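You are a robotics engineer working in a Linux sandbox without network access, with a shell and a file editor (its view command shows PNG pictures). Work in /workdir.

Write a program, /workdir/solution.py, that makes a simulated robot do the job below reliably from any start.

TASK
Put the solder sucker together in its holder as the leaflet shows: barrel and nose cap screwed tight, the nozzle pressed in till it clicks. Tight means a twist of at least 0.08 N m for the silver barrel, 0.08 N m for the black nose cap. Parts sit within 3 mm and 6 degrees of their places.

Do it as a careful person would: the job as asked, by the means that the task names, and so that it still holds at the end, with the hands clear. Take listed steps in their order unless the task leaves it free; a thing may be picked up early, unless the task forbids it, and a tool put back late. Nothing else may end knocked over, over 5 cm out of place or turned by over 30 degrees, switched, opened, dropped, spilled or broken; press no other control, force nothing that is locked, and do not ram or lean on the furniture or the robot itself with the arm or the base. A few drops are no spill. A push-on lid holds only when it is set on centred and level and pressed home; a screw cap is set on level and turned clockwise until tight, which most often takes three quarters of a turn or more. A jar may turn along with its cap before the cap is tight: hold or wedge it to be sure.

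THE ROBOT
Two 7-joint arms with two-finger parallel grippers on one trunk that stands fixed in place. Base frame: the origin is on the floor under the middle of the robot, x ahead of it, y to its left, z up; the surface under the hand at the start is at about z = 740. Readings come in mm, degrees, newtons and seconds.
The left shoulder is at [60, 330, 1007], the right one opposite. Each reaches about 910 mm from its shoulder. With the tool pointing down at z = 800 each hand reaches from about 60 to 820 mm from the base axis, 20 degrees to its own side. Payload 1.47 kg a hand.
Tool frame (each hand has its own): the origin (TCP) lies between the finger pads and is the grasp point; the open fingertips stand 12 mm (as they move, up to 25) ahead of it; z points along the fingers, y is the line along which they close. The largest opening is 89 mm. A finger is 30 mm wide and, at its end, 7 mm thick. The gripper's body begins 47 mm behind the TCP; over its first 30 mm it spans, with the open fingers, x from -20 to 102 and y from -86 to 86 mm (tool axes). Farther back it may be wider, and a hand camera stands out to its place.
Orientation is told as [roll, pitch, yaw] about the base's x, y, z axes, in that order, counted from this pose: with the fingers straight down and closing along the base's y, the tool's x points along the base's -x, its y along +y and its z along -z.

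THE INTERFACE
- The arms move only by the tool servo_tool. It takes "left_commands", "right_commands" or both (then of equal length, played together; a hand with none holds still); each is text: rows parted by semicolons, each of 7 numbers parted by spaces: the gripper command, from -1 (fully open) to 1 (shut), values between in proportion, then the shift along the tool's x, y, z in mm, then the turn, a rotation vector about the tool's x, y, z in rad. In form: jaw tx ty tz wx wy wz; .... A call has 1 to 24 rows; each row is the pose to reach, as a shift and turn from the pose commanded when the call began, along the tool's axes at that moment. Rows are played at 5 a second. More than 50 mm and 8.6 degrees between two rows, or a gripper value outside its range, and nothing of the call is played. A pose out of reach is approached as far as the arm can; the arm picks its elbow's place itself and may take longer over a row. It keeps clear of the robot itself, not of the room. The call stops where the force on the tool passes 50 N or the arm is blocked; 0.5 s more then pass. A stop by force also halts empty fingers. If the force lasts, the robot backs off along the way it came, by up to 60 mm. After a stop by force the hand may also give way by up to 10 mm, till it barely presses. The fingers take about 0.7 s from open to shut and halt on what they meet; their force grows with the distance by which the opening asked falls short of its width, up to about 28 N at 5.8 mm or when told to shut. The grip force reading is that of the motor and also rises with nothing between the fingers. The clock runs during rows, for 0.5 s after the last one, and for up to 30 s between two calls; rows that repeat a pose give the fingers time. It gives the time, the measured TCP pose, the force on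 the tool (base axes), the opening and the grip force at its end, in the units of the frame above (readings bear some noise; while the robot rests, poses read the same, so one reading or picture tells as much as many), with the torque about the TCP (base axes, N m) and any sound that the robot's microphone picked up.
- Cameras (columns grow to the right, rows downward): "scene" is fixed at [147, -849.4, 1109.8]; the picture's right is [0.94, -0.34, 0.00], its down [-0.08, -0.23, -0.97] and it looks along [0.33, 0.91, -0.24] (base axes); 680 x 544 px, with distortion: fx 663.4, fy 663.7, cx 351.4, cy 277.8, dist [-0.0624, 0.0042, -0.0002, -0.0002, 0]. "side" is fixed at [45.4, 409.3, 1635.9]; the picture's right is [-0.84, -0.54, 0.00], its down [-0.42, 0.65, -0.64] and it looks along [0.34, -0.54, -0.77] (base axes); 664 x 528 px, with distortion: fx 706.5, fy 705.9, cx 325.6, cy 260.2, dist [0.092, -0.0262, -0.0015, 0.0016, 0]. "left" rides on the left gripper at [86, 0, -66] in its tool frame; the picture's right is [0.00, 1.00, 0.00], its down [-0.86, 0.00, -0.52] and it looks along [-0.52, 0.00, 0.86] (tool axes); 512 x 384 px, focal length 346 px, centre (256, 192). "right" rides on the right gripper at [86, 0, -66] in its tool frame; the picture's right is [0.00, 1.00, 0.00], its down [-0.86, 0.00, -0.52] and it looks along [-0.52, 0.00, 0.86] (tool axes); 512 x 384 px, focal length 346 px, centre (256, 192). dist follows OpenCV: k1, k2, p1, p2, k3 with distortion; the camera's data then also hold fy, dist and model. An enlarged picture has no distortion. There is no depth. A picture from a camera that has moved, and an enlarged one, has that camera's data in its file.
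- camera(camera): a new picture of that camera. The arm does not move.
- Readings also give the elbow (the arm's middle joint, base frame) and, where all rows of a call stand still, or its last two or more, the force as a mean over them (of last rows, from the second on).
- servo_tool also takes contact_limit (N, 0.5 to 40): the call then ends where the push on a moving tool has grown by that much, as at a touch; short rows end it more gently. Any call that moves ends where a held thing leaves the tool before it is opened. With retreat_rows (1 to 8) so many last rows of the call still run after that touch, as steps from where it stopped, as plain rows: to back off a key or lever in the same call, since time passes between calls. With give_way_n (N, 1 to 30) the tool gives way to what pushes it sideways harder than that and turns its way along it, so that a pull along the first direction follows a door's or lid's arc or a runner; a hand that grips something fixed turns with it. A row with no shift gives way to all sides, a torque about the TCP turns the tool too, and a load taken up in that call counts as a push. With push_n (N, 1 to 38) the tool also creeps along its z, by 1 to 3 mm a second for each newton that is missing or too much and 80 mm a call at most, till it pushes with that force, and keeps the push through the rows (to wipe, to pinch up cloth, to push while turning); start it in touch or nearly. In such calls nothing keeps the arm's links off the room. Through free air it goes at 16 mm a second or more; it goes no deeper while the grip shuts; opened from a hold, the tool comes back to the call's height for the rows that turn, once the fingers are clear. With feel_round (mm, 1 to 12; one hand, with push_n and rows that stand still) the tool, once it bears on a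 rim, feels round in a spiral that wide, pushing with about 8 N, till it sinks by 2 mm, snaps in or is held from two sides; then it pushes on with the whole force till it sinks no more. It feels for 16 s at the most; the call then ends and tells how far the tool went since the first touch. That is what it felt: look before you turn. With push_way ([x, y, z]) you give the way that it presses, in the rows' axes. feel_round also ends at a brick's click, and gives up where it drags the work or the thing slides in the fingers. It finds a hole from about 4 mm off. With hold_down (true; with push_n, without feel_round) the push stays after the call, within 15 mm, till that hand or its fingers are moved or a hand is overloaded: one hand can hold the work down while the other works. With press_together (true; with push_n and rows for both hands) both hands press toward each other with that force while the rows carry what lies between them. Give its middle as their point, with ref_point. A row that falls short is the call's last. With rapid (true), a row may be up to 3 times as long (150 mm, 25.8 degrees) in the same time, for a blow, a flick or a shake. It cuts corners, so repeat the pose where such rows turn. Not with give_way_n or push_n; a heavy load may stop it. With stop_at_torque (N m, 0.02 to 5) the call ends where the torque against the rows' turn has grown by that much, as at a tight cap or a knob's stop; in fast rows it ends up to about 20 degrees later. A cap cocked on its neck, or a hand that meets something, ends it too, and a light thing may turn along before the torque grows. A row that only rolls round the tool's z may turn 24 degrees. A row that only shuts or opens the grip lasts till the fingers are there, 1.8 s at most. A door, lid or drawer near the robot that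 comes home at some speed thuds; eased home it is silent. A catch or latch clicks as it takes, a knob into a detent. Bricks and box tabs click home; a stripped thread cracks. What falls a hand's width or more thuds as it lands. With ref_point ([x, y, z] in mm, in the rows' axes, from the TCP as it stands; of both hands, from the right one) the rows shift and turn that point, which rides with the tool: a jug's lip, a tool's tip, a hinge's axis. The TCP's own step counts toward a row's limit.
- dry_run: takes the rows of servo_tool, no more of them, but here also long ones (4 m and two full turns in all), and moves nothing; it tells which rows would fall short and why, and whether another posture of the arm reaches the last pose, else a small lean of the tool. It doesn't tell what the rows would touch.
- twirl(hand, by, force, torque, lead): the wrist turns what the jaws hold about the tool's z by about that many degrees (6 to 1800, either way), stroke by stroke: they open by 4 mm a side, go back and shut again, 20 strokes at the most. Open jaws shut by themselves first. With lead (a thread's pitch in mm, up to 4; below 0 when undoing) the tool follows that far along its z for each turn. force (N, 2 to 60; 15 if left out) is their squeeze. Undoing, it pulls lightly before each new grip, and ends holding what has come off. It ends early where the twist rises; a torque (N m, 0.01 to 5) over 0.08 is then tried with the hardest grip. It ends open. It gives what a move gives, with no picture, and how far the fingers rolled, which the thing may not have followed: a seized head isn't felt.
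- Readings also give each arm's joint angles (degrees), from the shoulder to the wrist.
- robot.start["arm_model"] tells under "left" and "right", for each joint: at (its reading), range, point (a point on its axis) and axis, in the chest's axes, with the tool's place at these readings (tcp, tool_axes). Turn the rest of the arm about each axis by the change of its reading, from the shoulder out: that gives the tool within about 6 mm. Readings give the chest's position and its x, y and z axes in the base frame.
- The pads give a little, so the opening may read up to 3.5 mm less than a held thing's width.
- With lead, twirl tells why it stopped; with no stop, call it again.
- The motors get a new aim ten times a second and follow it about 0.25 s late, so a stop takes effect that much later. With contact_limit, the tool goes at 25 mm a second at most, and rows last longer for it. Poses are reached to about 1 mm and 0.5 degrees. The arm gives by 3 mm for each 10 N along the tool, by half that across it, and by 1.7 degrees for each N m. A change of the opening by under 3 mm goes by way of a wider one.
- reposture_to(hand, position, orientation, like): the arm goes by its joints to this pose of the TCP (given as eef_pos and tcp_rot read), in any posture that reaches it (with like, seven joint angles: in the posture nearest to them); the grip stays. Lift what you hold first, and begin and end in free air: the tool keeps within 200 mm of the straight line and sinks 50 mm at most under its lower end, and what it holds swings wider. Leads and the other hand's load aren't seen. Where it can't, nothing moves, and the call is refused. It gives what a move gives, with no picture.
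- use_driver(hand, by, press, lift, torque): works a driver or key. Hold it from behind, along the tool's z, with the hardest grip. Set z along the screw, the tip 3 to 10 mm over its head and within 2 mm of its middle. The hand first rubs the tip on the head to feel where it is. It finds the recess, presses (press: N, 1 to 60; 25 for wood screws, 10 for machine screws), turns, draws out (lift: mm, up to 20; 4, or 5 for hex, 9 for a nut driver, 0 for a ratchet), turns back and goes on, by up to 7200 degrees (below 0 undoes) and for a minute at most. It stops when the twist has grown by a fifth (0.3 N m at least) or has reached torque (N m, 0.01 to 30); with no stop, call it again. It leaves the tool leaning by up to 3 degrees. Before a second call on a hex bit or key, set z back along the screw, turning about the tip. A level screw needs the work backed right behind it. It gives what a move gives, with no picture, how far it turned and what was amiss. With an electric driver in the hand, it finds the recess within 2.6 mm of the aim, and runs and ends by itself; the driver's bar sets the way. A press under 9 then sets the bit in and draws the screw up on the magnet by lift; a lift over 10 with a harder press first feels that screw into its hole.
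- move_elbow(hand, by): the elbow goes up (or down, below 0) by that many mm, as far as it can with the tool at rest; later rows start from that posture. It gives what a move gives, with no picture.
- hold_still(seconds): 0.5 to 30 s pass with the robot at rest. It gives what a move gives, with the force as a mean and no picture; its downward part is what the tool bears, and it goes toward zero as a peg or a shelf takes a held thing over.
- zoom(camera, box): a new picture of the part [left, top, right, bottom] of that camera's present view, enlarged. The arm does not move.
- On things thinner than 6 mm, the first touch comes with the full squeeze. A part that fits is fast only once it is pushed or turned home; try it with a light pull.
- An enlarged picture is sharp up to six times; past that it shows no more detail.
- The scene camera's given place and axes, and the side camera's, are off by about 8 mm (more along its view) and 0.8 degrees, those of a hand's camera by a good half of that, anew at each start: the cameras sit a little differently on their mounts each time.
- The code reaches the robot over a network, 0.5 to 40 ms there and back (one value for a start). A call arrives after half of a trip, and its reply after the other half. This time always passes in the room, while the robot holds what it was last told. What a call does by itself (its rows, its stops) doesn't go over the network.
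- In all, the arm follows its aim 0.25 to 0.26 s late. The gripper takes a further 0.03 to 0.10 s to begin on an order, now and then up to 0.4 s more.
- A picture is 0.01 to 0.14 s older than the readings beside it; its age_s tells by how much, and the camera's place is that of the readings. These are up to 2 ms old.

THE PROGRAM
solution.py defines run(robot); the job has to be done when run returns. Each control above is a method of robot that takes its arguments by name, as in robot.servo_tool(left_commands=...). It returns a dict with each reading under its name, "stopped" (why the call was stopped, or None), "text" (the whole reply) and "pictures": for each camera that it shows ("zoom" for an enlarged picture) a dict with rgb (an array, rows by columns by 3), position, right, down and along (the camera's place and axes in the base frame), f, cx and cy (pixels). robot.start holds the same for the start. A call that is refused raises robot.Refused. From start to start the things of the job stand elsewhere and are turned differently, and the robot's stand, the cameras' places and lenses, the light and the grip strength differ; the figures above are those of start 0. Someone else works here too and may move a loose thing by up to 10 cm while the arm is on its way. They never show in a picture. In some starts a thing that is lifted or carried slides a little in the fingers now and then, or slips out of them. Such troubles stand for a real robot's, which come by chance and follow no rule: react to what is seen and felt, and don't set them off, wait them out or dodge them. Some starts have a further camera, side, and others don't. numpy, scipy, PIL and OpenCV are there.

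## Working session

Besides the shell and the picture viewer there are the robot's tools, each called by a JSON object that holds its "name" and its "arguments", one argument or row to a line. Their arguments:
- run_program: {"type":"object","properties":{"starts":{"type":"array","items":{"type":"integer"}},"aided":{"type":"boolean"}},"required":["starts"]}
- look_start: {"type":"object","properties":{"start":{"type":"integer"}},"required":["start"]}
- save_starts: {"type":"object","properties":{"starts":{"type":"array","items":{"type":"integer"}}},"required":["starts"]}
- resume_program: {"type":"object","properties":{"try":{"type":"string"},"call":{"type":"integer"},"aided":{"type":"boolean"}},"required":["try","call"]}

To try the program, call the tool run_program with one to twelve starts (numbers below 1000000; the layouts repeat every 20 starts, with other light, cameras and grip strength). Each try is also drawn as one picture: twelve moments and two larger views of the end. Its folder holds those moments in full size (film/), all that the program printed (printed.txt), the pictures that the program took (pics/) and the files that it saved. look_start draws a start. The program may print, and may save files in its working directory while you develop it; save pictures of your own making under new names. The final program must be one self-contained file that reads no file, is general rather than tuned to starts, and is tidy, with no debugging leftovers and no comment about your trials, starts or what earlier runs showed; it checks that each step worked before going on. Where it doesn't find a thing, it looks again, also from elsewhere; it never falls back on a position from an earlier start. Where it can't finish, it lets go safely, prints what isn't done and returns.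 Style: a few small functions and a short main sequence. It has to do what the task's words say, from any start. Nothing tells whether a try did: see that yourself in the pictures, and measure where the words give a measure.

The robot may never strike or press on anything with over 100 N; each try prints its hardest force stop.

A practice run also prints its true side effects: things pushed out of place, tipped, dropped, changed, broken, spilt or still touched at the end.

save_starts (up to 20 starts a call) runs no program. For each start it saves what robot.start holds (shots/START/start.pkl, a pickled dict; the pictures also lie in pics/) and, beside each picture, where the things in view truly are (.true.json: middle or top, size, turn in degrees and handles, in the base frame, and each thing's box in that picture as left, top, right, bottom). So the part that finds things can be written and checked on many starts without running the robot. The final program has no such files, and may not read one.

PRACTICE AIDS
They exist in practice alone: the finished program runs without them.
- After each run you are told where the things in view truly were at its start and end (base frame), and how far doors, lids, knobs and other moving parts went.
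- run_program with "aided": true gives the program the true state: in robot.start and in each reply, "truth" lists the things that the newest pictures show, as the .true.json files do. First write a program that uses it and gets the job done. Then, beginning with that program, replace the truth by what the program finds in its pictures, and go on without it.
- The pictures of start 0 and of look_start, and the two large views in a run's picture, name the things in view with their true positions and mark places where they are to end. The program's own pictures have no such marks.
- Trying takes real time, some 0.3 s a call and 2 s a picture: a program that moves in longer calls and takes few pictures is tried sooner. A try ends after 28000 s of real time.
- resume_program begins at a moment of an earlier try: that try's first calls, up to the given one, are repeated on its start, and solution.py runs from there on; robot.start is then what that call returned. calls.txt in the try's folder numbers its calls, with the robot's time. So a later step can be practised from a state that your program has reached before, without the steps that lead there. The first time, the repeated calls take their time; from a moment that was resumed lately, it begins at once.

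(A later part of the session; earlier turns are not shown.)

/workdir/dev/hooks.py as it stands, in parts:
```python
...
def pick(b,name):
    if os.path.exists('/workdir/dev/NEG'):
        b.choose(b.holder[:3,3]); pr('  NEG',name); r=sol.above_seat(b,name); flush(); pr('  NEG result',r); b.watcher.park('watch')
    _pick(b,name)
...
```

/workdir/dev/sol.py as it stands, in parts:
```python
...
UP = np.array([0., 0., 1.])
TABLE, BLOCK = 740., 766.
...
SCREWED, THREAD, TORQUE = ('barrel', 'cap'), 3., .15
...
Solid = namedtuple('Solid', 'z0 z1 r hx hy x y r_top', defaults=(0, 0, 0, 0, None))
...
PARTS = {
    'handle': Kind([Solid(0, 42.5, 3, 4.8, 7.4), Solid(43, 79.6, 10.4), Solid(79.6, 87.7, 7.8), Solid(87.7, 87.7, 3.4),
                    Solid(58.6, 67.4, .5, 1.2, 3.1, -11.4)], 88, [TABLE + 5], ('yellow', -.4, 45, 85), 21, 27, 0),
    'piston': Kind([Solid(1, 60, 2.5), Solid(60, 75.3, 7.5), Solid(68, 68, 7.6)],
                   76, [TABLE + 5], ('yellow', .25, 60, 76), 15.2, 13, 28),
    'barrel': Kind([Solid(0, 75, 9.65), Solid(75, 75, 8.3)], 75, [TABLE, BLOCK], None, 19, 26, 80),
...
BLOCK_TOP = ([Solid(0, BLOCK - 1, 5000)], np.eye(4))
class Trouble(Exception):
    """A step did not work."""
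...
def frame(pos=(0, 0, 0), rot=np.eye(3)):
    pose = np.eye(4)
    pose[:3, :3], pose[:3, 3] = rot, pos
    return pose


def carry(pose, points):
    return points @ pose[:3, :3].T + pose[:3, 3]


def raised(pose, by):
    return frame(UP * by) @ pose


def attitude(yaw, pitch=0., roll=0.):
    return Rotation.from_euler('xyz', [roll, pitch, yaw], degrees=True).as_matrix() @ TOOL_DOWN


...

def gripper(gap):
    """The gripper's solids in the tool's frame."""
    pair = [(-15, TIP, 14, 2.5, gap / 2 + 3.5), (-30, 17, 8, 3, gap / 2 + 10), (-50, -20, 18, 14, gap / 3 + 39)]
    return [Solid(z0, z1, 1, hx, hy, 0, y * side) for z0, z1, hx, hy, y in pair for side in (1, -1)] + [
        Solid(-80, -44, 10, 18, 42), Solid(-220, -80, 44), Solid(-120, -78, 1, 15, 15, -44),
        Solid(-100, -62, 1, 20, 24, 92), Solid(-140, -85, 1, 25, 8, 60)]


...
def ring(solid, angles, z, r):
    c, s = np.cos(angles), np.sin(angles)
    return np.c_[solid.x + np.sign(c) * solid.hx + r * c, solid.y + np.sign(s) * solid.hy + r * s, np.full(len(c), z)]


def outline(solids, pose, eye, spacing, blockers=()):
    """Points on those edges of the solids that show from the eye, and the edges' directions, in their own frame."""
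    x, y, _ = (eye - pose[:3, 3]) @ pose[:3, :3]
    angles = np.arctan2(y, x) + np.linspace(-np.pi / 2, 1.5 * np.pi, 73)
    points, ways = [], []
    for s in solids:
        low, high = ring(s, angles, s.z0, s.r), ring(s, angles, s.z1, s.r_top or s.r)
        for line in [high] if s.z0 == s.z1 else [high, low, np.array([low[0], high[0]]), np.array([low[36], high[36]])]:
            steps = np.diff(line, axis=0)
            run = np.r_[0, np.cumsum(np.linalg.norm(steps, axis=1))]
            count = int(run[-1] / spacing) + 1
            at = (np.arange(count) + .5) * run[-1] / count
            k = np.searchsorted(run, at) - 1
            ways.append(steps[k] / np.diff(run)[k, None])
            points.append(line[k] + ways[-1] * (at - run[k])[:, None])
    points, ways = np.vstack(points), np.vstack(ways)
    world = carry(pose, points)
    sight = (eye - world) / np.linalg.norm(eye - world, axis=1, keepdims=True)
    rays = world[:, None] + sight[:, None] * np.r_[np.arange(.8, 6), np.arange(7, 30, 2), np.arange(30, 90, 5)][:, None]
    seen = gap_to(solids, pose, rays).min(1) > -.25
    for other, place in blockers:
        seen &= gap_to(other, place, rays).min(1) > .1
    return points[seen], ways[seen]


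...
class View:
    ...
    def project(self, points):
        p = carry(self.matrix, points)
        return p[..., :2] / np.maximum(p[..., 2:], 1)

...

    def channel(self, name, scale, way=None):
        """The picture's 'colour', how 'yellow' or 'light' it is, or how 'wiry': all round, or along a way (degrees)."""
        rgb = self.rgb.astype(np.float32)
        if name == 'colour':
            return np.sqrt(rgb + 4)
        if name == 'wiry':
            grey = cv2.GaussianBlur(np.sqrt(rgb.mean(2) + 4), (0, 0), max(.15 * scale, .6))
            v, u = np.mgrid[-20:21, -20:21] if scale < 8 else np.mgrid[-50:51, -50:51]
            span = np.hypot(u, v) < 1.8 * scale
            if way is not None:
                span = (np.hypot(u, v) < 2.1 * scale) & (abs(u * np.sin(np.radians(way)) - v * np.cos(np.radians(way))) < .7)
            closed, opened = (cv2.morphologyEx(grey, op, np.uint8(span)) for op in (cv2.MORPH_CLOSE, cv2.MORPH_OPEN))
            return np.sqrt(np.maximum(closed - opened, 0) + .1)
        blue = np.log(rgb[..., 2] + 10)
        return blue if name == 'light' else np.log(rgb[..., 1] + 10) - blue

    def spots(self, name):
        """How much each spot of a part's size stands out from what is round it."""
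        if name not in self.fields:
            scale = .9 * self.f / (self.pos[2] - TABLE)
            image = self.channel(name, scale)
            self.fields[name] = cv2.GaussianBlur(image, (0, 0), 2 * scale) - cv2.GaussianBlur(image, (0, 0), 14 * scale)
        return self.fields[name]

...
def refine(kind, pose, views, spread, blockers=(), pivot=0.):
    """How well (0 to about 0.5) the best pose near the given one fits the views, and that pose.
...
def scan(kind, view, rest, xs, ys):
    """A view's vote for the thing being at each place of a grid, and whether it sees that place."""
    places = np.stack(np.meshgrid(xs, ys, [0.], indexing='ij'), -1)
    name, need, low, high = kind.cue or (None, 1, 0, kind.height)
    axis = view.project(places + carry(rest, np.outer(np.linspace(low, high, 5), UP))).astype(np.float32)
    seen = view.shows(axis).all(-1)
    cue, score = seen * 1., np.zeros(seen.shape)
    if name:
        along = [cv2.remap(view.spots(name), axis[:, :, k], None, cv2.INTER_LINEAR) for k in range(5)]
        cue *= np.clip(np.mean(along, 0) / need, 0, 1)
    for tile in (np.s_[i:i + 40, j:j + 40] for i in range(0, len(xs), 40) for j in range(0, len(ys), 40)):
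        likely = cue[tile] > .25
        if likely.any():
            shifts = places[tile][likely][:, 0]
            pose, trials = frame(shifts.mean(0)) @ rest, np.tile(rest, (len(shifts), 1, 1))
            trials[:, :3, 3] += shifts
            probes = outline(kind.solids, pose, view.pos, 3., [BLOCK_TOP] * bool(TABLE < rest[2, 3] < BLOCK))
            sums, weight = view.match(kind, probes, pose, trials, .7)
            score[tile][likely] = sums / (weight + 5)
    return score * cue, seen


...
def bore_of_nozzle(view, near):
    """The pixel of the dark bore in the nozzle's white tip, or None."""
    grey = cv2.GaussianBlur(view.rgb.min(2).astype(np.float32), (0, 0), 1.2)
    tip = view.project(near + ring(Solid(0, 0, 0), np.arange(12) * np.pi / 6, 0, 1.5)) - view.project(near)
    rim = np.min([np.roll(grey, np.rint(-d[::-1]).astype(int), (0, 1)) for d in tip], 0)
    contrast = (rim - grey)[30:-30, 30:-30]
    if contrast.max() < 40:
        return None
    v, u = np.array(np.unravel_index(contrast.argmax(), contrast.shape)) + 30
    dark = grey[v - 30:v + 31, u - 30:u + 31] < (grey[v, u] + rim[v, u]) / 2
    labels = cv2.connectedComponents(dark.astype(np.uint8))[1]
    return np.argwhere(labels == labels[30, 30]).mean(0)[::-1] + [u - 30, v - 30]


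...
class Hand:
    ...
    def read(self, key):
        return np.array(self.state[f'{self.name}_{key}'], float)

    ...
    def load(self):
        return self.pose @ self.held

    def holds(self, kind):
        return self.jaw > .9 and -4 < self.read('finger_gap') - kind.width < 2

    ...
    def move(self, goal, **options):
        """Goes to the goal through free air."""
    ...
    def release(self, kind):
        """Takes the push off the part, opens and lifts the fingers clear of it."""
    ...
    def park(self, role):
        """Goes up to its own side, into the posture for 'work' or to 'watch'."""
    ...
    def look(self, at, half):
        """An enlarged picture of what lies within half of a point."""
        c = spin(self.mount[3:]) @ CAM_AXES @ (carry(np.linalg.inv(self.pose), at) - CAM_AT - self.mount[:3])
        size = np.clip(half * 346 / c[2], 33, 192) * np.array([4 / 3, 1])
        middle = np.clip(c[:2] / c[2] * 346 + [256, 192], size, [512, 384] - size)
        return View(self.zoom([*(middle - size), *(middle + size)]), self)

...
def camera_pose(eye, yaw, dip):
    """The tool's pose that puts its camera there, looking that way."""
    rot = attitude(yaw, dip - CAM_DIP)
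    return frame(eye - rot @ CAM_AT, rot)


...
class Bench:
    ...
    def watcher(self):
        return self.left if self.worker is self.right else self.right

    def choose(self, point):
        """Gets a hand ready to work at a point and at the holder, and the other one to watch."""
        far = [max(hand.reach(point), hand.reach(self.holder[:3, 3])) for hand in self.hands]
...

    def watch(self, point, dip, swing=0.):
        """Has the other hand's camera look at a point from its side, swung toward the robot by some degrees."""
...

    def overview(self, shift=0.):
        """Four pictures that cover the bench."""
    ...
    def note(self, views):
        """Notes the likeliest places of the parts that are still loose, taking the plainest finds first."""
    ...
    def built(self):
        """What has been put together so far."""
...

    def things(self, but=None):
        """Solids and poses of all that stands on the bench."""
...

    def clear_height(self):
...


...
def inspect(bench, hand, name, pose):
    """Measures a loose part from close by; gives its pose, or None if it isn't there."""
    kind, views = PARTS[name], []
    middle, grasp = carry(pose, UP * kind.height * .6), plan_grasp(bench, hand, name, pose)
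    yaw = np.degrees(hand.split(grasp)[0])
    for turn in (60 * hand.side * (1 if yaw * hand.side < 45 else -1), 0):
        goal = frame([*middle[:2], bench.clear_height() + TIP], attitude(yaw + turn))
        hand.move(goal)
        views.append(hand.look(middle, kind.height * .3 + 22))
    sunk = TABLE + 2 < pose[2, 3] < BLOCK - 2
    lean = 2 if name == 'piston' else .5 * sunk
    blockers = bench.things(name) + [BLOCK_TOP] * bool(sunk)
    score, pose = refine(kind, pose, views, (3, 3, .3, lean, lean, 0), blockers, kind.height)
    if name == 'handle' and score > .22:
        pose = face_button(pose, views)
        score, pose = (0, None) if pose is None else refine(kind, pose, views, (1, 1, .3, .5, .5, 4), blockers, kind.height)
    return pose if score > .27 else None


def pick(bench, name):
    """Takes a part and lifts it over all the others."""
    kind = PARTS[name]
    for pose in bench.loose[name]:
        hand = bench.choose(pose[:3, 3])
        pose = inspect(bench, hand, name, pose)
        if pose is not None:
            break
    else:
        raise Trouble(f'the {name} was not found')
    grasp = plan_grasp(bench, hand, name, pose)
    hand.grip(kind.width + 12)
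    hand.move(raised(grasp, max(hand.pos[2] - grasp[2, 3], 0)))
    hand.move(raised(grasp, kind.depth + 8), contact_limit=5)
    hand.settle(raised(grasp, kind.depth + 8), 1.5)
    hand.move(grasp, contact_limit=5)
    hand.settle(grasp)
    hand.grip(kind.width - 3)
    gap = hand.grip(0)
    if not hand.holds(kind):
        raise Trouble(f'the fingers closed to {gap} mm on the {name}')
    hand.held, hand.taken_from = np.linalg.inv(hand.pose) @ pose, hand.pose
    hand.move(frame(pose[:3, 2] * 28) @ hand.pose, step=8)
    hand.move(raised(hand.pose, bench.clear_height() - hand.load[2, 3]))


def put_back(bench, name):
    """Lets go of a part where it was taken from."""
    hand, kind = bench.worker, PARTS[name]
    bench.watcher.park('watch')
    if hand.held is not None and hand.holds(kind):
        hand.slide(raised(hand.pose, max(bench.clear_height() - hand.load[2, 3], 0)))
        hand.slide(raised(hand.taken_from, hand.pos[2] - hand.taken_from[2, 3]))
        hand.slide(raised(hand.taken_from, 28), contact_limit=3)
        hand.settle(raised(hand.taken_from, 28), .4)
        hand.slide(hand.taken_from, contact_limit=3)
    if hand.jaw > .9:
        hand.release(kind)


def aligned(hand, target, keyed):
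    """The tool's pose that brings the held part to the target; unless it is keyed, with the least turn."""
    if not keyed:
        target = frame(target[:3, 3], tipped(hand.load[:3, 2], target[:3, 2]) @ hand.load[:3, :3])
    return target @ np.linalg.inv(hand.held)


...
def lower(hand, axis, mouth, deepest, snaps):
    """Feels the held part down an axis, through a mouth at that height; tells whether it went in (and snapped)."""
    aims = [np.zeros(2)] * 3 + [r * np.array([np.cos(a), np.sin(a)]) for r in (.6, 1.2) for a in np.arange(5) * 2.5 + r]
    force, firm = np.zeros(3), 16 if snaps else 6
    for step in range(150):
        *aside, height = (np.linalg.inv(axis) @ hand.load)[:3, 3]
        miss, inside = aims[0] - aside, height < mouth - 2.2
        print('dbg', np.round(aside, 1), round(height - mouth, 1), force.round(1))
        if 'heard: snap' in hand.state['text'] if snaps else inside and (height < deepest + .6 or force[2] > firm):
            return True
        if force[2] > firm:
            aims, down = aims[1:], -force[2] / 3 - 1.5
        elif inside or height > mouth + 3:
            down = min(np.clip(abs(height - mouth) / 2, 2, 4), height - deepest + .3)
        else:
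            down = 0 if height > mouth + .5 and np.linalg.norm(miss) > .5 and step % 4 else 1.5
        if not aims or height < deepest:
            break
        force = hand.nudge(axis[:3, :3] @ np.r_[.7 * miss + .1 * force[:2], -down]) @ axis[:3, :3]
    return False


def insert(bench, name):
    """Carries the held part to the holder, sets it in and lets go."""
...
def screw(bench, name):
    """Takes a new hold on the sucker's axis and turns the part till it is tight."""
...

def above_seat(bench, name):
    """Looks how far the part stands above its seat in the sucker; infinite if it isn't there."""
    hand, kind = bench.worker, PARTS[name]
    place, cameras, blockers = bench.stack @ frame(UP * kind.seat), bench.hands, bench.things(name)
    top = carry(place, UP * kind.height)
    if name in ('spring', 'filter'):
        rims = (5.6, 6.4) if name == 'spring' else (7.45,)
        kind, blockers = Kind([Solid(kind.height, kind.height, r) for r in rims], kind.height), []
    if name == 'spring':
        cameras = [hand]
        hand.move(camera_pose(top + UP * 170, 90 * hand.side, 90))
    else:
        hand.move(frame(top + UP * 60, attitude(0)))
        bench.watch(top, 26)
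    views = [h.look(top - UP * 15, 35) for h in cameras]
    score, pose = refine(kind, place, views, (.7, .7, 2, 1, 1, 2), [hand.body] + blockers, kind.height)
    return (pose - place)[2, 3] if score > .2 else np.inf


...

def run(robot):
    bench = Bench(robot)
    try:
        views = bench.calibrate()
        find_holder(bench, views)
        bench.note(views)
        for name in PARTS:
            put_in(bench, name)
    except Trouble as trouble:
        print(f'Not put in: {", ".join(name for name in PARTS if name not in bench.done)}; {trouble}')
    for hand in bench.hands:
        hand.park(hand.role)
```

View /workdir/dev/v.jpg

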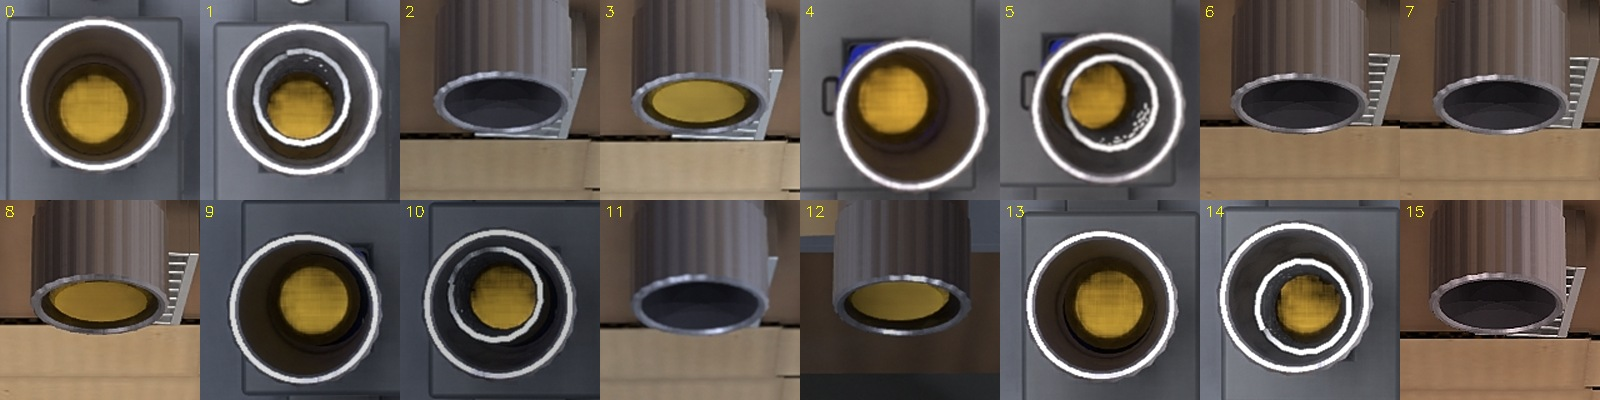

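```bash
cd /workdir/dev; python - <<'E'
s=open('sol.py').read()
def rep(a,b,n=1):
    global s
    assert s.count(a)==n,(s.count(a),a)
    s=s.replace(a,b)
a=s.index('def put_back('); b=s.index('def aligned(')
s=s[:a]+s[b:]
a=s.index('def above_seat('); b=s.index('def run(')
s=s[:a]+'''def in_barrel(bench, name):
    """Looks straight down the barrel for the spring's bright top coil or the filter's yellow."""
    hand, mouth, top = bench.worker, bench.built().height, PARTS[name].seat + PARTS[name].height
    hand.move(camera_pose(carry(bench.stack, UP * (mouth + 160)), 90 * hand.side, 90))
    view = hand.look(carry(bench.stack, UP * mouth), 25)
    channel = 'light' if name == 'spring' else 'yellow'
    inside, rim = (view.sample(channel, [carry(bench.stack, circle(r, z)) for r in radii])
                   for z, radii in ((top, np.arange(4, 7.2, .3)), (mouth, np.arange(8, 10, .3))))
    print('dbg', np.median(inside.max(0)) - np.median(rim.max(0)), np.median(inside[:7].min(0)) - np.median(rim), '\\n')
    if name == 'spring':
        return np.median(inside.max(0)) > np.median(rim.max(0)) - .5
    return np.median(inside[:7].min(0)) > np.median(rim) + .3


def above_seat(bench, name):
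    """Looks how far the part stands above its seat in the sucker; infinite if it isn't there."""
    if name in ('spring', 'filter'):
        return 0 if in_barrel(bench, name) else np.inf
    hand, kind = bench.worker, PARTS[name]
    place = bench.stack @ frame(UP * kind.seat)
    top = carry(place, UP * kind.height)
    hand.move(frame(top + UP * 60, attitude(0)))
    bench.watch(top, 26)
    views = [camera.look(top - UP * 15, 35) for camera in bench.hands]
    score, pose = refine(kind, place, views, (.7, .7, 2, 1, 1, 2), [hand.body] + bench.things(name), kind.height)
    return (pose - place)[2, 3] if score > .27 else np.inf


def put_back(bench, name):
    """Stands a part that is still held where it was taken from, and opens the fingers."""
    hand, kind, place = bench.worker, PARTS[name], bench.worker.taken_from
    bench.watcher.park('watch')
    if hand.held is not None and hand.holds(kind):
        mouth = BLOCK - place[2, 3] if sunk(place) else 5
        hand.move(raised(hand.pose, max(bench.clear_height() - hand.load[2, 3], 0)))
        hand.move(aligned(hand, raised(place, hand.load[2, 3] - place[2, 3]), True))
        hand.move(aligned(hand, raised(place, mouth + 8), True), contact_limit=5)
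        lower(hand, place, mouth, -1, False)
    if hand.jaw > .9:
        hand.release(kind)


def put_in(bench, name):
    """Gets a part into its place; after a mishap it looks over the bench anew and tries again."""
    for attempt in range(5):
        try:
            if not attempt or above_seat(bench, name) > 10:
                pick(bench, name)
                insert(bench, name)
            if name in SCREWED:
                screw(bench, name)
            if above_seat(bench, name) > 2:
                raise Trouble(f'the {name} does not sit in its place')
            bench.done.append(name)
            del bench.loose[name]
            return
        except Trouble as trouble:
            print(f'Trying again: {trouble}')
            put_back(bench, name)
            bench.note(bench.overview())
            bench.choose(bench.holder[:3, 3])
    raise Trouble(f'the {name} could not be put in')


'''+s[b:]
rep("hand.held, hand.taken_from = np.linalg.inv(hand.pose) @ pose, hand.pose","hand.held, hand.taken_from = np.linalg.inv(hand.pose) @ pose, pose")
rep('''    sunk = TABLE + 2 < pose[2, 3] < BLOCK - 2
    lean = 2 if name == 'piston' else .5 * sunk
    blockers = bench.things(name) + [BLOCK_TOP] * bool(sunk)
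''','''    lean = 2 if name == 'piston' else .5 * sunk(pose)
    blockers = bench.things(name) + [BLOCK_TOP] * sunk(pose)
''')
rep("[BLOCK_TOP] * bool(TABLE < rest[2, 3] < BLOCK)","[BLOCK_TOP] * sunk(rest)")
rep('''def gripper(gap):''','''def sunk(pose):
    """Whether a part that stands so has its foot in a hole of the block."""
    return bool(TABLE + 2 < pose[2, 3] < BLOCK - 2)


def gripper(gap):''')
rep('''def outline(solids''','''def circle(r, z=0., count=36):
    return ring(Solid(0, 0, 0), np.arange(count) * 2 * np.pi / count, z, r)


def outline(solids''')
rep("ring(Solid(0, 0, 0), np.arange(12) * np.pi / 6, 0, 1.5)","circle(1.5, 0, 12)")
rep('''    def spots(self, name):''','''    def sample(self, name, points):
        """A channel's values at a table of points."""
        return cv2.remap(self.channel(name), self.project(np.array(points)).astype(np.float32), None, cv2.INTER_LINEAR)

    def spots(self, name):''')
rep("def channel(self, name, scale, way=None):","def channel(self, name, scale=1., way=None):")
rep('''        print('dbg', np.round(aside, 1), round(height - mouth, 1), force.round(1))
''','''        print('dbg', np.round(aside, 1), round(height - mouth, 1), force.round(1))
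        if hand.read('finger_gap') < 1:
            raise Trouble('the part has slipped out of the fingers')
''')
open('sol.py','w').write(s)
h=open('hooks.py').read()
h=h.replace("if os.path.exists('/workdir/dev/NEG'):","if os.path.exists('/workdir/dev/NEG') and name in('spring','filter'):")
open('hooks.py','w').write(h)
E
python -c "import hooks"; cat ../solution.py
```

```text
import sys; sys.path.insert(0,'/workdir/dev')
from hooks import run
```

{"name": "run_program", "arguments": {
  "starts": [83,80,82,85,86,87,89,91]
}}

```text
start 83: the program ran to its end; ended at 881 s after 502 calls; force stops 0; side effects: none; picture: runs/021_start83/film.png
truly, at the start (base frame, mm): blue sucker handle middle [559.0, 71.0, 789.0], turned -88.0 degrees; brass piston middle [557.0, 162.0, 783.0], turned -88.0 degrees; steel spring middle [378.0, 103.0, 760.0], turned -175.0 degrees; yellow filter middle [524.0, 150.0, 771.0], turned -110.0 degrees; silver barrel middle [493.0, 225.0, 777.0], turned 142.0 degrees; black nose cap middle [506.0, 56.0, 774.0], turned 1.0 degrees; white nozzle middle [446.0, 65.0, 774.0], turned -88.0 degrees; sucker parts block middle [503.0, 115.0, 753.0], turned -88.0 degrees; silver heat sink middle [495.0, -290.0, 750.0], turned -95.0 degrees; yellow taped transformer middle [375.0, -290.0, 754.0], turned -84.0 degrees; brown flat box left side middle [451.0, -376.0, 741.0], turned to 0.0 degrees (shut 90.0, open 0.0); leaflet middle [807.0, -3.0, 873.0], turned -90.0 degrees; brown flat box left back ear middle [543.0, -376.0, 741.0], turned to 0.0 degrees (shut 90.0, open 0.0); brown flat box left front ear middle [357.0, -376.0, 741.0], turned to -0.0 degrees (shut 90.0, open 0.0)
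truly, at the end (base frame, mm): blue sucker handle middle [484.0, 0.0, 792.0], turned -91.0 degrees; brass piston middle [485.0, 1.0, 814.0], turned -89.0 degrees; steel spring middle [485.0, 0.0, 872.0], turned -162.0 degrees; yellow filter middle [485.0, 1.0, 897.0], turned -112.0 degrees; silver barrel middle [485.0, 0.0, 866.0], turned 141.0 degrees; black nose cap middle [485.0, 0.0, 903.0], turned -19.0 degrees; white nozzle middle [485.0, 0.0, 919.0], turned -73.0 degrees; yellow taped transformer middle [375.0, -290.0, 754.0], turned -84.0 degrees; brown flat box left side middle [451.0, -376.0, 741.0], turned to 0.0 degrees (shut 90.0, open 0.0); silver heat sink middle [495.0, -290.0, 750.0], turned -95.0 degrees; brown flat box left front ear middle [357.0, -376.0, 741.0], turned to -0.0 degrees (shut 90.0, open 0.0); brown flat box left back ear middle [543.0, -376.0, 741.0], turned to 0.0 degrees (shut 90.0, open 0.0); brown flat box middle [451.0, -490.0, 741.0], turned -90.0 degrees; brown flat box front wall middle [360.0, -490.0, 741.0], turned to -0.0 degrees (shut 90.0, open 0.0); brown flat box wall top middle [334.0, -490.0, 741.0], turned to -0.0 degrees (shut 90.0, open 0.0); brown flat box back wall middle [543.0, -490.0, 741.0], turned to -0.0 degrees (shut 90.0, open 0.0)
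truly, parts that move: brown flat box left side turns from 90 (shut) to 0 (open) degrees: 0 at the start, 0 to 0 on the way, 0 at the end; brown flat box left back ear turns from 90 (shut) to 0 (open) degrees: 0 at the start, 0 to 0 on the way, 0 at the end; brown flat box left front ear turns from 90 (shut) to 0 (open) degrees: -0 at the start, -0 to -0 on the way, -0 at the end; brown flat box front wall turns from 90 (shut) to 0 (open) degrees: -0 at the start, -0 to -0 on the way, -0 at the end; brown flat box wall top turns from 90 (shut) to 0 (open) degrees: -0 at the start, -0 to -0 on the way, -0 at the end; brown flat box back wall turns from 90 (shut) to 0 (open) degrees: -0 at the start, -0 to -0 on the way, -0 at the end; brown flat box left lid wing turns from 90 (shut) to 0 (open) degrees: 0 at the start, 0 to 0 on the way, 0 at the end; brown flat box inner wall turns from 90 (shut) to 0 (open) degrees: 0 at the start, 0 to 0 on the way, 0 at the end

start 80: the program ran to its end; ended at 896 s after 519 calls; force stops 0; side effects: none; picture: runs/021_start80/film.png
truly, at the start (base frame, mm): blue sucker handle middle [377.0, 0.0, 789.0], turned -115.0 degrees; brass piston middle [416.0, 81.0, 783.0], turned -115.0 degrees; steel spring middle [564.0, 129.0, 760.0], turned -52.0 degrees; yellow filter middle [329.0, 5.0, 771.0], turned 112.0 degrees; silver barrel middle [546.0, 8.0, 777.0], turned -5.0 degrees; black nose cap middle [307.0, 70.0, 774.0], turned -177.0 degrees; white nozzle middle [274.0, 46.0, 774.0], turned -115.0 degrees; sucker parts block middle [347.0, 65.0, 753.0], turned -115.0 degrees; silver heat sink middle [445.0, -390.0, 750.0], turned -95.0 degrees; leaflet middle [759.0, -107.0, 873.0], turned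 -85.0 degrees; yellow taped transformer middle [325.0, -390.0, 754.0], turned -84.0 degrees; brown flat box left back ear middle [493.0, -476.0, 741.0], turned to 0.0 degrees (shut 90.0, open 0.0)
truly, at the end (base frame, mm): blue sucker handle middle [434.0, -100.0, 792.0], turned -91.0 degrees; brass piston middle [435.0, -100.0, 814.0], turned -115.0 degrees; steel spring middle [435.0, -100.0, 872.0], turned -38.0 degrees; yellow filter middle [435.0, -100.0, 897.0], turned 121.0 degrees; silver barrel middle [435.0, -100.0, 866.0], turned -18.0 degrees; black nose cap middle [435.0, -100.0, 903.0], turned 168.0 degrees; white nozzle middle [435.0, -100.0, 919.0], turned -116.0 degrees; silver heat sink middle [445.0, -390.0, 750.0], turned -95.0 degrees; yellow taped transformer middle [325.0, -390.0, 754.0], turned -84.0 degrees; brown flat box left side middle [401.0, -476.0, 741.0], turned to 0.0 degrees (shut 90.0, open 0.0); brown flat box left back ear middle [493.0, -476.0, 741.0], turned to 0.0 degrees (shut 90.0, open 0.0); brown flat box left front ear middle [307.0, -476.0, 741.0], turned to -0.0 degrees (shut 90.0, open 0.0); brown flat box left lid wing middle [583.0, -486.0, 741.0], turned to 0.0 degrees (shut 90.0, open 0.0); brown flat box middle [402.0, -590.0, 741.0], turned -90.0 degrees; brown flat box back wall middle [493.0, -590.0, 741.0], turned to -0.0 degrees (shut 90.0, open 0.0); brown flat box front wall middle [310.0, -590.0, 741.0], turned to -0.0 degrees (shut 90.0, open 0.0)
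truly, parts that move: brown flat box left back ear turns from 90 (shut) to 0 (open) degrees: 0 at the start, 0 to 0 on the way, 0 at the end; brown flat box left lid wing turns from 90 (shut) to 0 (open) degrees: 0 at the start, 0 to 0 on the way, 0 at the end; brown flat box left side turns from 90 (shut) to 0 (open) degrees: 0 at the start, 0 to 0 on the way, 0 at the end; brown flat box left front ear turns from 90 (shut) to 0 (open) degrees: -0 at the start, -0 to -0 on the way, -0 at the end; brown flat box lid turns from 90 (shut) to 0 (open) degrees: -0 at the start, -0 to -0 on the way, -0 at the end; brown flat box lid flap turns from 90 (shut) to 0 (open) degrees: 0 at the start, 0 to 0 on the way, 0 at the end; brown flat box back wall turns from 90 (shut) to 0 (open) degrees: -0 at the start, -0 to -0 on the way, -0 at the end; brown flat box front wall turns from 90 (shut) to 0 (open) degrees: -0 at the start, -0 to -0 on the way, -0 at the end

start 82: the program ran to its end; ended at 862 s after 495 calls; force stops 0; side effects: none; picture: runs/021_start82/film.png
truly, at the start (base frame, mm): blue sucker handle middle [544.0, 71.0, 789.0], turned -89.0 degrees; brass piston middle [543.0, 161.0, 783.0], turned -89.0 degrees; steel spring middle [284.0, -37.0, 760.0], turned -157.0 degrees; yellow filter middle [429.0, 162.0, 771.0], turned -89.0 degrees; silver barrel middle [554.0, -55.0, 777.0], turned -115.0 degrees; black nose cap middle [474.0, 97.0, 774.0], turned -3.0 degrees; white nozzle middle [431.0, 66.0, 774.0], turned -89.0 degrees; yellow taped transformer middle [375.0, -340.0, 754.0], turned -84.0 degrees; silver heat sink middle [495.0, -340.0, 750.0], turned -95.0 degrees; sucker parts block middle [488.0, 116.0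, 753.0], turned -89.0 degrees; brown flat box left side middle [451.0, -426.0, 741.0], turned to 0.0 degrees (shut 90.0, open 0.0); brown flat box left front ear middle [357.0, -426.0, 741.0], turned to -0.0 degrees (shut 90.0, open 0.0); brown flat box left back ear middle [543.0, -426.0, 741.0], turned to 0.0 degrees (shut 90.0, open 0.0); leaflet middle [809.0, -62.0, 873.0], turned -92.0 degrees; brown flat box left lid wing middle [633.0, -436.0, 741.0], turned to 0.0 degrees (shut 90.0, open 0.0)
truly, at the end (base frame, mm): blue sucker handle middle [484.0, -50.0, 792.0], turned -91.0 degrees; brass piston middle [484.0, -50.0, 814.0], turned -89.0 degrees; steel spring middle [484.0, -50.0, 872.0], turned -175.0 degrees; yellow filter middle [485.0, -50.0, 897.0], turned -85.0 degrees; silver barrel middle [485.0, -50.0, 866.0], turned -115.0 degrees; black nose cap middle [485.0, -50.0, 903.0], turned -4.0 degrees; white nozzle middle [485.0, -50.0, 919.0], turned -88.0 degrees; yellow taped transformer middle [375.0, -340.0, 754.0], turned -84.0 degrees; silver heat sink middle [495.0, -340.0, 750.0], turned -95.0 degrees; brown flat box left side middle [451.0, -426.0, 741.0], turned to 0.0 degrees (shut 90.0, open 0.0); brown flat box left front ear middle [357.0, -426.0, 741.0], turned to -0.0 degrees (shut 90.0, open 0.0); brown flat box left back ear middle [543.0, -426.0, 741.0], turned to 0.0 degrees (shut 90.0, open 0.0); brown flat box middle [452.0, -540.0, 741.0], turned -90.0 degrees; brown flat box front wall middle [360.0, -540.0, 741.0], turned to -0.0 degrees (shut 90.0, open 0.0); brown flat box wall top middle [334.0, -540.0, 741.0], turned to -0.0 degrees (shut 90.0, open 0.0); brown flat box back wall middle [543.0, -540.0, 741.0], turned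 to -0.0 degrees (shut 90.0, open 0.0)
truly, parts that move: brown flat box left side turns from 90 (shut) to 0 (open) degrees: 0 at the start, 0 to 0 on the way, 0 at the end; brown flat box left front ear turns from 90 (shut) to 0 (open) degrees: -0 at the start, -0 to -0 on the way, -0 at the end; brown flat box left back ear turns from 90 (shut) to 0 (open) degrees: 0 at the start, 0 to 0 on the way, 0 at the end; brown flat box left lid wing turns from 90 (shut) to 0 (open) degrees: 0 at the start, 0 to 0 on the way, 0 at the end; brown flat box front wall turns from 90 (shut) to 0 (open) degrees: -0 at the start, -0 to -0 on the way, -0 at the end; brown flat box wall top turns from 90 (shut) to 0 (open) degrees: -0 at the start, -0 to -0 on the way, -0 at the end; brown flat box back wall turns from 90 (shut) to 0 (open) degrees: -0 at the start, -0 to -0 on the way, -0 at the end

start 85: the program ran to its end; ended at 889 s after 509 calls; force stops 0; side effects: none; picture: runs/021_start85/film.png
truly, at the start (base frame, mm): blue sucker handle middle [513.0, 30.0, 789.0], turned -106.0 degrees; brass piston middle [539.0, 116.0, 783.0], turned -106.0 degrees; steel spring middle [561.0, -64.0, 760.0], turned -165.0 degrees; yellow filter middle [422.0, 163.0, 771.0], turned 164.0 degrees; silver barrel middle [680.0, 63.0, 777.0], turned -53.0 degrees; black nose cap middle [538.0, 70.0, 774.0], turned -18.0 degrees; white nozzle middle [404.0, 59.0, 774.0], turned -106.0 degrees; sucker parts block middle [473.0, 89.0, 753.0], turned -106.0 degrees; yellow taped transformer middle [425.0, -390.0, 754.0], turned -84.0 degrees; silver heat sink middle [545.0, -390.0, 750.0], turned -95.0 degrees; brown flat box left front ear middle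 [407.0, -476.0, 741.0], turned to -0.0 degrees (shut 90.0, open 0.0); brown flat box left side middle [501.0, -476.0, 741.0], turned to 0.0 degrees (shut 90.0, open 0.0)
truly, at the end (base frame, mm): blue sucker handle middle [534.0, -100.0, 792.0], turned -92.0 degrees; brass piston middle [535.0, -100.0, 814.0], turned -107.0 degrees; steel spring middle [534.0, -99.0, 872.0], turned -60.0 degrees; yellow filter middle [535.0, -99.0, 897.0], turned 159.0 degrees; silver barrel middle [535.0, -100.0, 866.0], turned -54.0 degrees; black nose cap middle [535.0, -100.0, 903.0], turned -19.0 degrees; white nozzle middle [535.0, -100.0, 919.0], turned -106.0 degrees; yellow taped transformer middle [425.0, -390.0, 754.0], turned -84.0 degrees; silver heat sink middle [545.0, -390.0, 750.0], turned -95.0 degrees; brown flat box left front ear middle [407.0, -476.0, 741.0], turned to -0.0 degrees (shut 90.0, open 0.0); brown flat box left side middle [501.0, -476.0, 741.0], turned to 0.0 degrees (shut 90.0, open 0.0); brown flat box left back ear middle [593.0, -476.0, 741.0], turned to 0.0 degrees (shut 90.0, open 0.0); brown flat box front wall middle [410.0, -590.0, 741.0], turned to -0.0 degrees (shut 90.0, open 0.0); brown flat box wall top middle [384.0, -590.0, 741.0], turned to -0.0 degrees (shut 90.0, open 0.0); brown flat box inner wall middle [358.0, -590.0, 741.0], turned to 0.0 degrees (shut 90.0, open 0.0); brown flat box middle [502.0, -590.0, 741.0], turned -90.0 degrees
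truly, parts that move: brown flat box left front ear turns from 90 (shut) to 0 (open) degrees: -0 at the start, -0 to -0 on the way, -0 at the end; brown flat box left side turns from 90 (shut) to 0 (open) degrees: 0 at the start, 0 to 0 on the way, 0 at the end; brown flat box left back ear turns from 90 (shut) to 0 (open) degrees: 0 at the start, 0 to 0 on the way, 0 at the end; brown flat box left lid wing turns from 90 (shut) to 0 (open) degrees: 0 at the start, 0 to 0 on the way, 0 at the end; brown flat box back wall turns from 90 (shut) to 0 (open) degrees: -0 at the start, -0 to -0 on the way, -0 at the end; brown flat box front wall turns from 90 (shut) to 0 (open) degrees: -0 at the start, -0 to -0 on the way, -0 at the end; brown flat box wall top turns from 90 (shut) to 0 (open) degrees: -0 at the start, -0 to -0 on the way, -0 at the end; brown flat box inner wall turns from 90 (shut) to 0 (open) degrees: 0 at the start, 0 to 0 on the way, 0 at the end

start 86: the program ran to its end; ended at 890 s after 502 calls; force stops 0; side effects: none; picture: runs/021_start86/film.png
truly, at the start (base frame, mm): blue sucker handle middle [550.0, 69.0, 789.0], turned -87.0 degrees; brass piston middle [546.0, 160.0, 783.0], turned -87.0 degrees; steel spring middle [304.0, -14.0, 760.0], turned 129.0 degrees; yellow filter middle [503.0, 170.0, 771.0], turned -75.0 degrees; silver barrel middle [645.0, -95.0, 777.0], turned -87.0 degrees; black nose cap middle [472.0, 91.0, 774.0], turned -13.0 degrees; white nozzle middle [438.0, 61.0, 774.0], turned -87.0 degrees; yellow taped transformer middle [375.0, -340.0, 754.0], turned -84.0 degrees; silver heat sink middle [495.0, -340.0, 750.0], turned -95.0 degrees; sucker parts block middle [493.0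, 112.0, 753.0], turned -87.0 degrees; brown flat box left side middle [451.0, -426.0, 741.0], turned to 0.0 degrees (shut 90.0, open 0.0); brown flat box left front ear middle [357.0, -426.0, 741.0], turned to -0.0 degrees (shut 90.0, open 0.0); brown flat box left back ear middle [543.0, -426.0, 741.0], turned to 0.0 degrees (shut 90.0, open 0.0); brown flat box left lid wing middle [633.0, -436.0, 741.0], turned to 0.0 degrees (shut 90.0, open 0.0); leaflet middle [812.0, -49.0, 873.0], turned -89.0 degrees; brown flat box middle [452.0, -540.0, 741.0], turned -90.0 degrees
truly, at the end (base frame, mm): blue sucker handle middle [483.0, -50.0, 792.0], turned -91.0 degrees; brass piston middle [484.0, -49.0, 814.0], turned -87.0 degrees; steel spring middle [485.0, -51.0, 872.0], turned 150.0 degrees; yellow filter middle [485.0, -50.0, 897.0], turned -77.0 degrees; silver barrel middle [485.0, -50.0, 866.0], turned -88.0 degrees; black nose cap middle [485.0, -50.0, 903.0], turned -30.0 degrees; white nozzle middle [485.0, -50.0, 919.0], turned -87.0 degrees; yellow taped transformer middle [375.0, -340.0, 754.0], turned -84.0 degrees; silver heat sink middle [495.0, -340.0, 750.0], turned -95.0 degrees; brown flat box left side middle [451.0, -426.0, 741.0], turned to 0.0 degrees (shut 90.0, open 0.0); brown flat box left front ear middle [357.0, -426.0, 741.0], turned to -0.0 degrees (shut 90.0, open 0.0); brown flat box left back ear middle [543.0, -426.0, 741.0], turned to 0.0 degrees (shut 90.0, open 0.0); brown flat box middle [452.0, -540.0, 741.0], turned -90.0 degrees; brown flat box front wall middle [360.0, -540.0, 741.0], turned to -0.0 degrees (shut 90.0, open 0.0); brown flat box wall top middle [334.0, -540.0, 741.0], turned to -0.0 degrees (shut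 90.0, open 0.0); brown flat box back wall middle [543.0, -540.0, 741.0], turned to -0.0 degrees (shut 90.0, open 0.0)
truly, parts that move: brown flat box left side turns from 90 (shut) to 0 (open) degrees: 0 at the start, 0 to 0 on the way, 0 at the end; brown flat box left front ear turns from 90 (shut) to 0 (open) degrees: -0 at the start, -0 to -0 on the way, -0 at the end; brown flat box left back ear turns from 90 (shut) to 0 (open) degrees: 0 at the start, 0 to 0 on the way, 0 at the end; brown flat box left lid wing turns from 90 (shut) to 0 (open) degrees: 0 at the start, 0 to 0 on the way, 0 at the end; brown flat box front wall turns from 90 (shut) to 0 (open) degrees: -0 at the start, -0 to -0 on the way, -0 at the end; brown flat box wall top turns from 90 (shut) to 0 (open) degrees: -0 at the start, -0 to -0 on the way, -0 at the end; brown flat box back wall turns from 90 (shut) to 0 (open) degrees: -0 at the start, -0 to -0 on the way, -0 at the end

start 87: the program ran to its end; ended at 1194 s after 769 calls; force stops 0; side effects: none; picture: runs/021_start87/film.png
truly, at the start (base frame, mm): blue sucker handle middle [600.0, -71.0, 789.0], turned -94.0 degrees; brass piston middle [608.0, 19.0, 783.0], turned -94.0 degrees; steel spring middle [612.0, -187.0, 760.0], turned -61.0 degrees; yellow filter middle [503.0, 5.0, 771.0], turned 161.0 degrees; silver barrel middle [355.0, -174.0, 777.0], turned 27.0 degrees; black nose cap middle [546.0, 19.0, 774.0], turned 74.0 degrees; white nozzle middle [488.0, -65.0, 774.0], turned -94.0 degrees; sucker parts block middle [549.0, -21.0, 753.0], turned -94.0 degrees; yellow taped transformer middle [375.0, -490.0, 754.0], turned -84.0 degrees; silver heat sink middle [495.0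, -490.0, 750.0], turned -95.0 degrees
truly, at the end (base frame, mm): blue sucker handle middle [484.0, -200.0, 792.0], turned -92.0 degrees; brass piston middle [485.0, -201.0, 814.0], turned -95.0 degrees; steel spring middle [485.0, -200.0, 872.0], turned -32.0 degrees; yellow filter middle [485.0, -200.0, 897.0], turned 162.0 degrees; silver barrel middle [485.0, -200.0, 866.0], turned 25.0 degrees; black nose cap middle [485.0, -200.0, 903.0], turned 85.0 degrees; white nozzle middle [485.0, -200.0, 919.0], turned -94.0 degrees; yellow taped transformer middle [375.0, -490.0, 754.0], turned -84.0 degrees; silver heat sink middle [495.0, -490.0, 750.0], turned -95.0 degrees; brown flat box left side middle [452.0, -576.0, 741.0], turned to 0.0 degrees (shut 90.0, open 0.0); brown flat box left front ear middle [357.0, -576.0, 741.0], turned to -0.0 degrees (shut 90.0, open 0.0); brown flat box left back ear middle [543.0, -576.0, 741.0], turned to 0.0 degrees (shut 90.0, open 0.0)
truly, parts that move: brown flat box left side turns from 90 (shut) to 0 (open) degrees: 0 at the start, 0 to 0 on the way, 0 at the end; brown flat box left front ear turns from 90 (shut) to 0 (open) degrees: -0 at the start, -0 to -0 on the way, -0 at the end; brown flat box left back ear turns from 90 (shut) to 0 (open) degrees: 0 at the start, 0 to 0 on the way, 0 at the end; brown flat box left lid wing turns from 90 (shut) to 0 (open) degrees: 0 at the start, 0 to 0 on the way, 0 at the end
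Trying again: the cap does not go in

start 89: the program ran to its end; ended at 895 s after 534 calls; force stops 0; side effects: none; picture: runs/021_start89/film.png
truly, at the start (base frame, mm): blue sucker handle middle [418.0, 108.0, 789.0], turned -97.0 degrees; brass piston middle [429.0, 198.0, 783.0], turned -97.0 degrees; steel spring middle [496.0, -53.0, 760.0], turned -1.0 degrees; yellow filter middle [371.0, 191.0, 771.0], turned 166.0 degrees; silver barrel middle [501.0, 145.0, 777.0], turned 6.0 degrees; black nose cap middle [348.0, 123.0, 774.0], turned 110.0 degrees; white nozzle middle [306.0, 119.0, 774.0], turned -97.0 degrees; sucker parts block middle [369.0, 160.0, 753.0], turned -97.0 degrees; leaflet middle [709.0, 45.0, 873.0], turned -89.0 degrees; silver heat sink middle [445.0, -290.0, 750.0], turned -95.0 degrees; yellow taped transformer middle [325.0, -290.0, 754.0], turned -84.0 degrees; brown flat box left back ear middle [493.0, -376.0, 741.0], turned to 0.0 degrees (shut 90.0, open 0.0); brown flat box left side middle [401.0, -376.0, 741.0], turned to 0.0 degrees (shut 90.0, open 0.0); brown flat box left lid wing middle [582.0, -386.0, 741.0], turned to 0.0 degrees (shut 90.0, open 0.0); brown flat box left front ear middle [307.0, -376.0, 741.0], turned to -0.0 degrees (shut 90.0, open 0.0)
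truly, at the end (base frame, mm): blue sucker handle middle [433.0, 0.0, 792.0], turned -91.0 degrees; brass piston middle [434.0, 1.0, 814.0], turned -96.0 degrees; steel spring middle [436.0, 1.0, 872.0], turned -8.0 degrees; yellow filter middle [435.0, 1.0, 897.0], turned 167.0 degrees; silver barrel middle [435.0, 0.0, 866.0], turned 5.0 degrees; black nose cap middle [435.0, 0.0, 903.0], turned 106.0 degrees; white nozzle middle [435.0, 0.0, 919.0], turned -98.0 degrees; silver heat sink middle [445.0, -290.0, 750.0], turned -95.0 degrees; brown flat box left side middle [401.0, -376.0, 741.0], turned to 0.0 degrees (shut 90.0, open 0.0); brown flat box left back ear middle [493.0, -376.0, 741.0], turned to 0.0 degrees (shut 90.0, open 0.0); yellow taped transformer middle [325.0, -290.0, 754.0], turned -84.0 degrees; brown flat box left front ear middle [307.0, -376.0, 741.0], turned to -0.0 degrees (shut 90.0, open 0.0); brown flat box middle [401.0, -490.0, 741.0], turned -90.0 degrees; brown flat box back wall middle [493.0, -490.0, 741.0], turned to -0.0 degrees (shut 90.0, open 0.0); brown flat box left lid wing middle [582.0, -386.0, 741.0], turned to 0.0 degrees (shut 90.0, open 0.0); brown flat box front wall middle [310.0, -490.0, 741.0], turned to -0.0 degrees (shut 90.0, open 0.0)
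truly, parts that move: brown flat box left back ear turns from 90 (shut) to 0 (open) degrees: 0 at the start, 0 to 0 on the way, 0 at the end; brown flat box left side turns from 90 (shut) to 0 (open) degrees: 0 at the start, 0 to 0 on the way, 0 at the end; brown flat box left lid wing turns from 90 (shut) to 0 (open) degrees: 0 at the start, 0 to 0 on the way, 0 at the end; brown flat box left front ear turns from 90 (shut) to 0 (open) degrees: -0 at the start, -0 to -0 on the way, -0 at the end; brown flat box back wall turns from 90 (shut) to 0 (open) degrees: -0 at the start, -0 to -0 on the way, -0 at the end; brown flat box front wall turns from 90 (shut) to 0 (open) degrees: -0 at the start, -0 to -0 on the way, -0 at the end

start 91: the program ran to its end; ended at 947 s after 572 calls; force stops 0; side effects: none; picture: runs/021_start91/film.png
truly, at the start (base frame, mm): blue sucker handle middle [402.0, -84.0, 789.0], turned -59.0 degrees; brass piston middle [356.0, -6.0, 783.0], turned -59.0 degrees; steel spring middle [489.0, 20.0, 760.0], turned 136.0 degrees; yellow filter middle [268.0, -46.0, 771.0], turned 131.0 degrees; silver barrel middle [546.0, -230.0, 777.0], turned 93.0 degrees; black nose cap middle [289.0, -86.0, 774.0], turned -123.0 degrees; white nozzle middle [307.0, -144.0, 774.0], turned -59.0 degrees; silver heat sink middle [445.0, -490.0, 750.0], turned -95.0 degrees; yellow taped transformer middle [325.0, -490.0, 754.0], turned -84.0 degrees; sucker parts block middle [331.0, -73.0, 753.0], turned -59.0 degrees; leaflet middle [712.0, -239.0, 873.0], turned -90.0 degrees; brown flat box left back ear middle [492.0, -576.0, 741.0], turned to 0.0 degrees (shut 90.0, open 0.0); brown flat box left side middle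 [401.0, -576.0, 741.0], turned to 0.0 degrees (shut 90.0, open 0.0); brown flat box left lid wing middle [582.0, -586.0, 741.0], turned to 0.0 degrees (shut 90.0, open 0.0); brown flat box left front ear middle [307.0, -576.0, 741.0], turned to -0.0 degrees (shut 90.0, open 0.0); brown flat box back wall middle [493.0, -690.0, 741.0], turned to -0.0 degrees (shut 90.0, open 0.0)
truly, at the end (base frame, mm): blue sucker handle middle [433.0, -200.0, 792.0], turned -92.0 degrees; brass piston middle [434.0, -200.0, 814.0], turned -60.0 degrees; steel spring middle [436.0, -200.0, 872.0], turned 134.0 degrees; yellow filter middle [435.0, -200.0, 897.0], turned 165.0 degrees; silver barrel middle [435.0, -200.0, 866.0], turned 92.0 degrees; black nose cap middle [435.0, -200.0, 903.0], turned -126.0 degrees; white nozzle middle [435.0, -200.0, 919.0], turned -57.0 degrees; silver heat sink middle [445.0, -490.0, 750.0], turned -95.0 degrees; yellow taped transformer middle [325.0, -490.0, 754.0], turned -84.0 degrees; leaflet middle [712.0, -239.0, 873.0], turned -90.0 degrees; brown flat box left side middle [401.0, -576.0, 741.0], turned to 0.0 degrees (shut 90.0, open 0.0); brown flat box left back ear middle [492.0, -576.0, 741.0], turned to 0.0 degrees (shut 90.0, open 0.0); brown flat box left front ear middle [307.0, -576.0, 741.0], turned to -0.0 degrees (shut 90.0, open 0.0); brown flat box left lid wing middle [582.0, -586.0, 741.0], turned to 0.0 degrees (shut 90.0, open 0.0)
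truly, parts that move: brown flat box left back ear turns from 90 (shut) to 0 (open) degrees: 0 at the start, 0 to 0 on the way, 0 at the end; brown flat box left side turns from 90 (shut) to 0 (open) degrees: 0 at the start, 0 to 0 on the way, 0 at the end; brown flat box left lid wing turns from 90 (shut) to 0 (open) degrees: 0 at the start, 0 to 0 on the way, 0 at the end; brown flat box left front ear turns from 90 (shut) to 0 (open) degrees: -0 at the start, -0 to -0 on the way, -0 at the end; brown flat box back wall turns from 90 (shut) to 0 (open) degrees: -0 at the start, -0 to -0 on the way, -0 at the end
```

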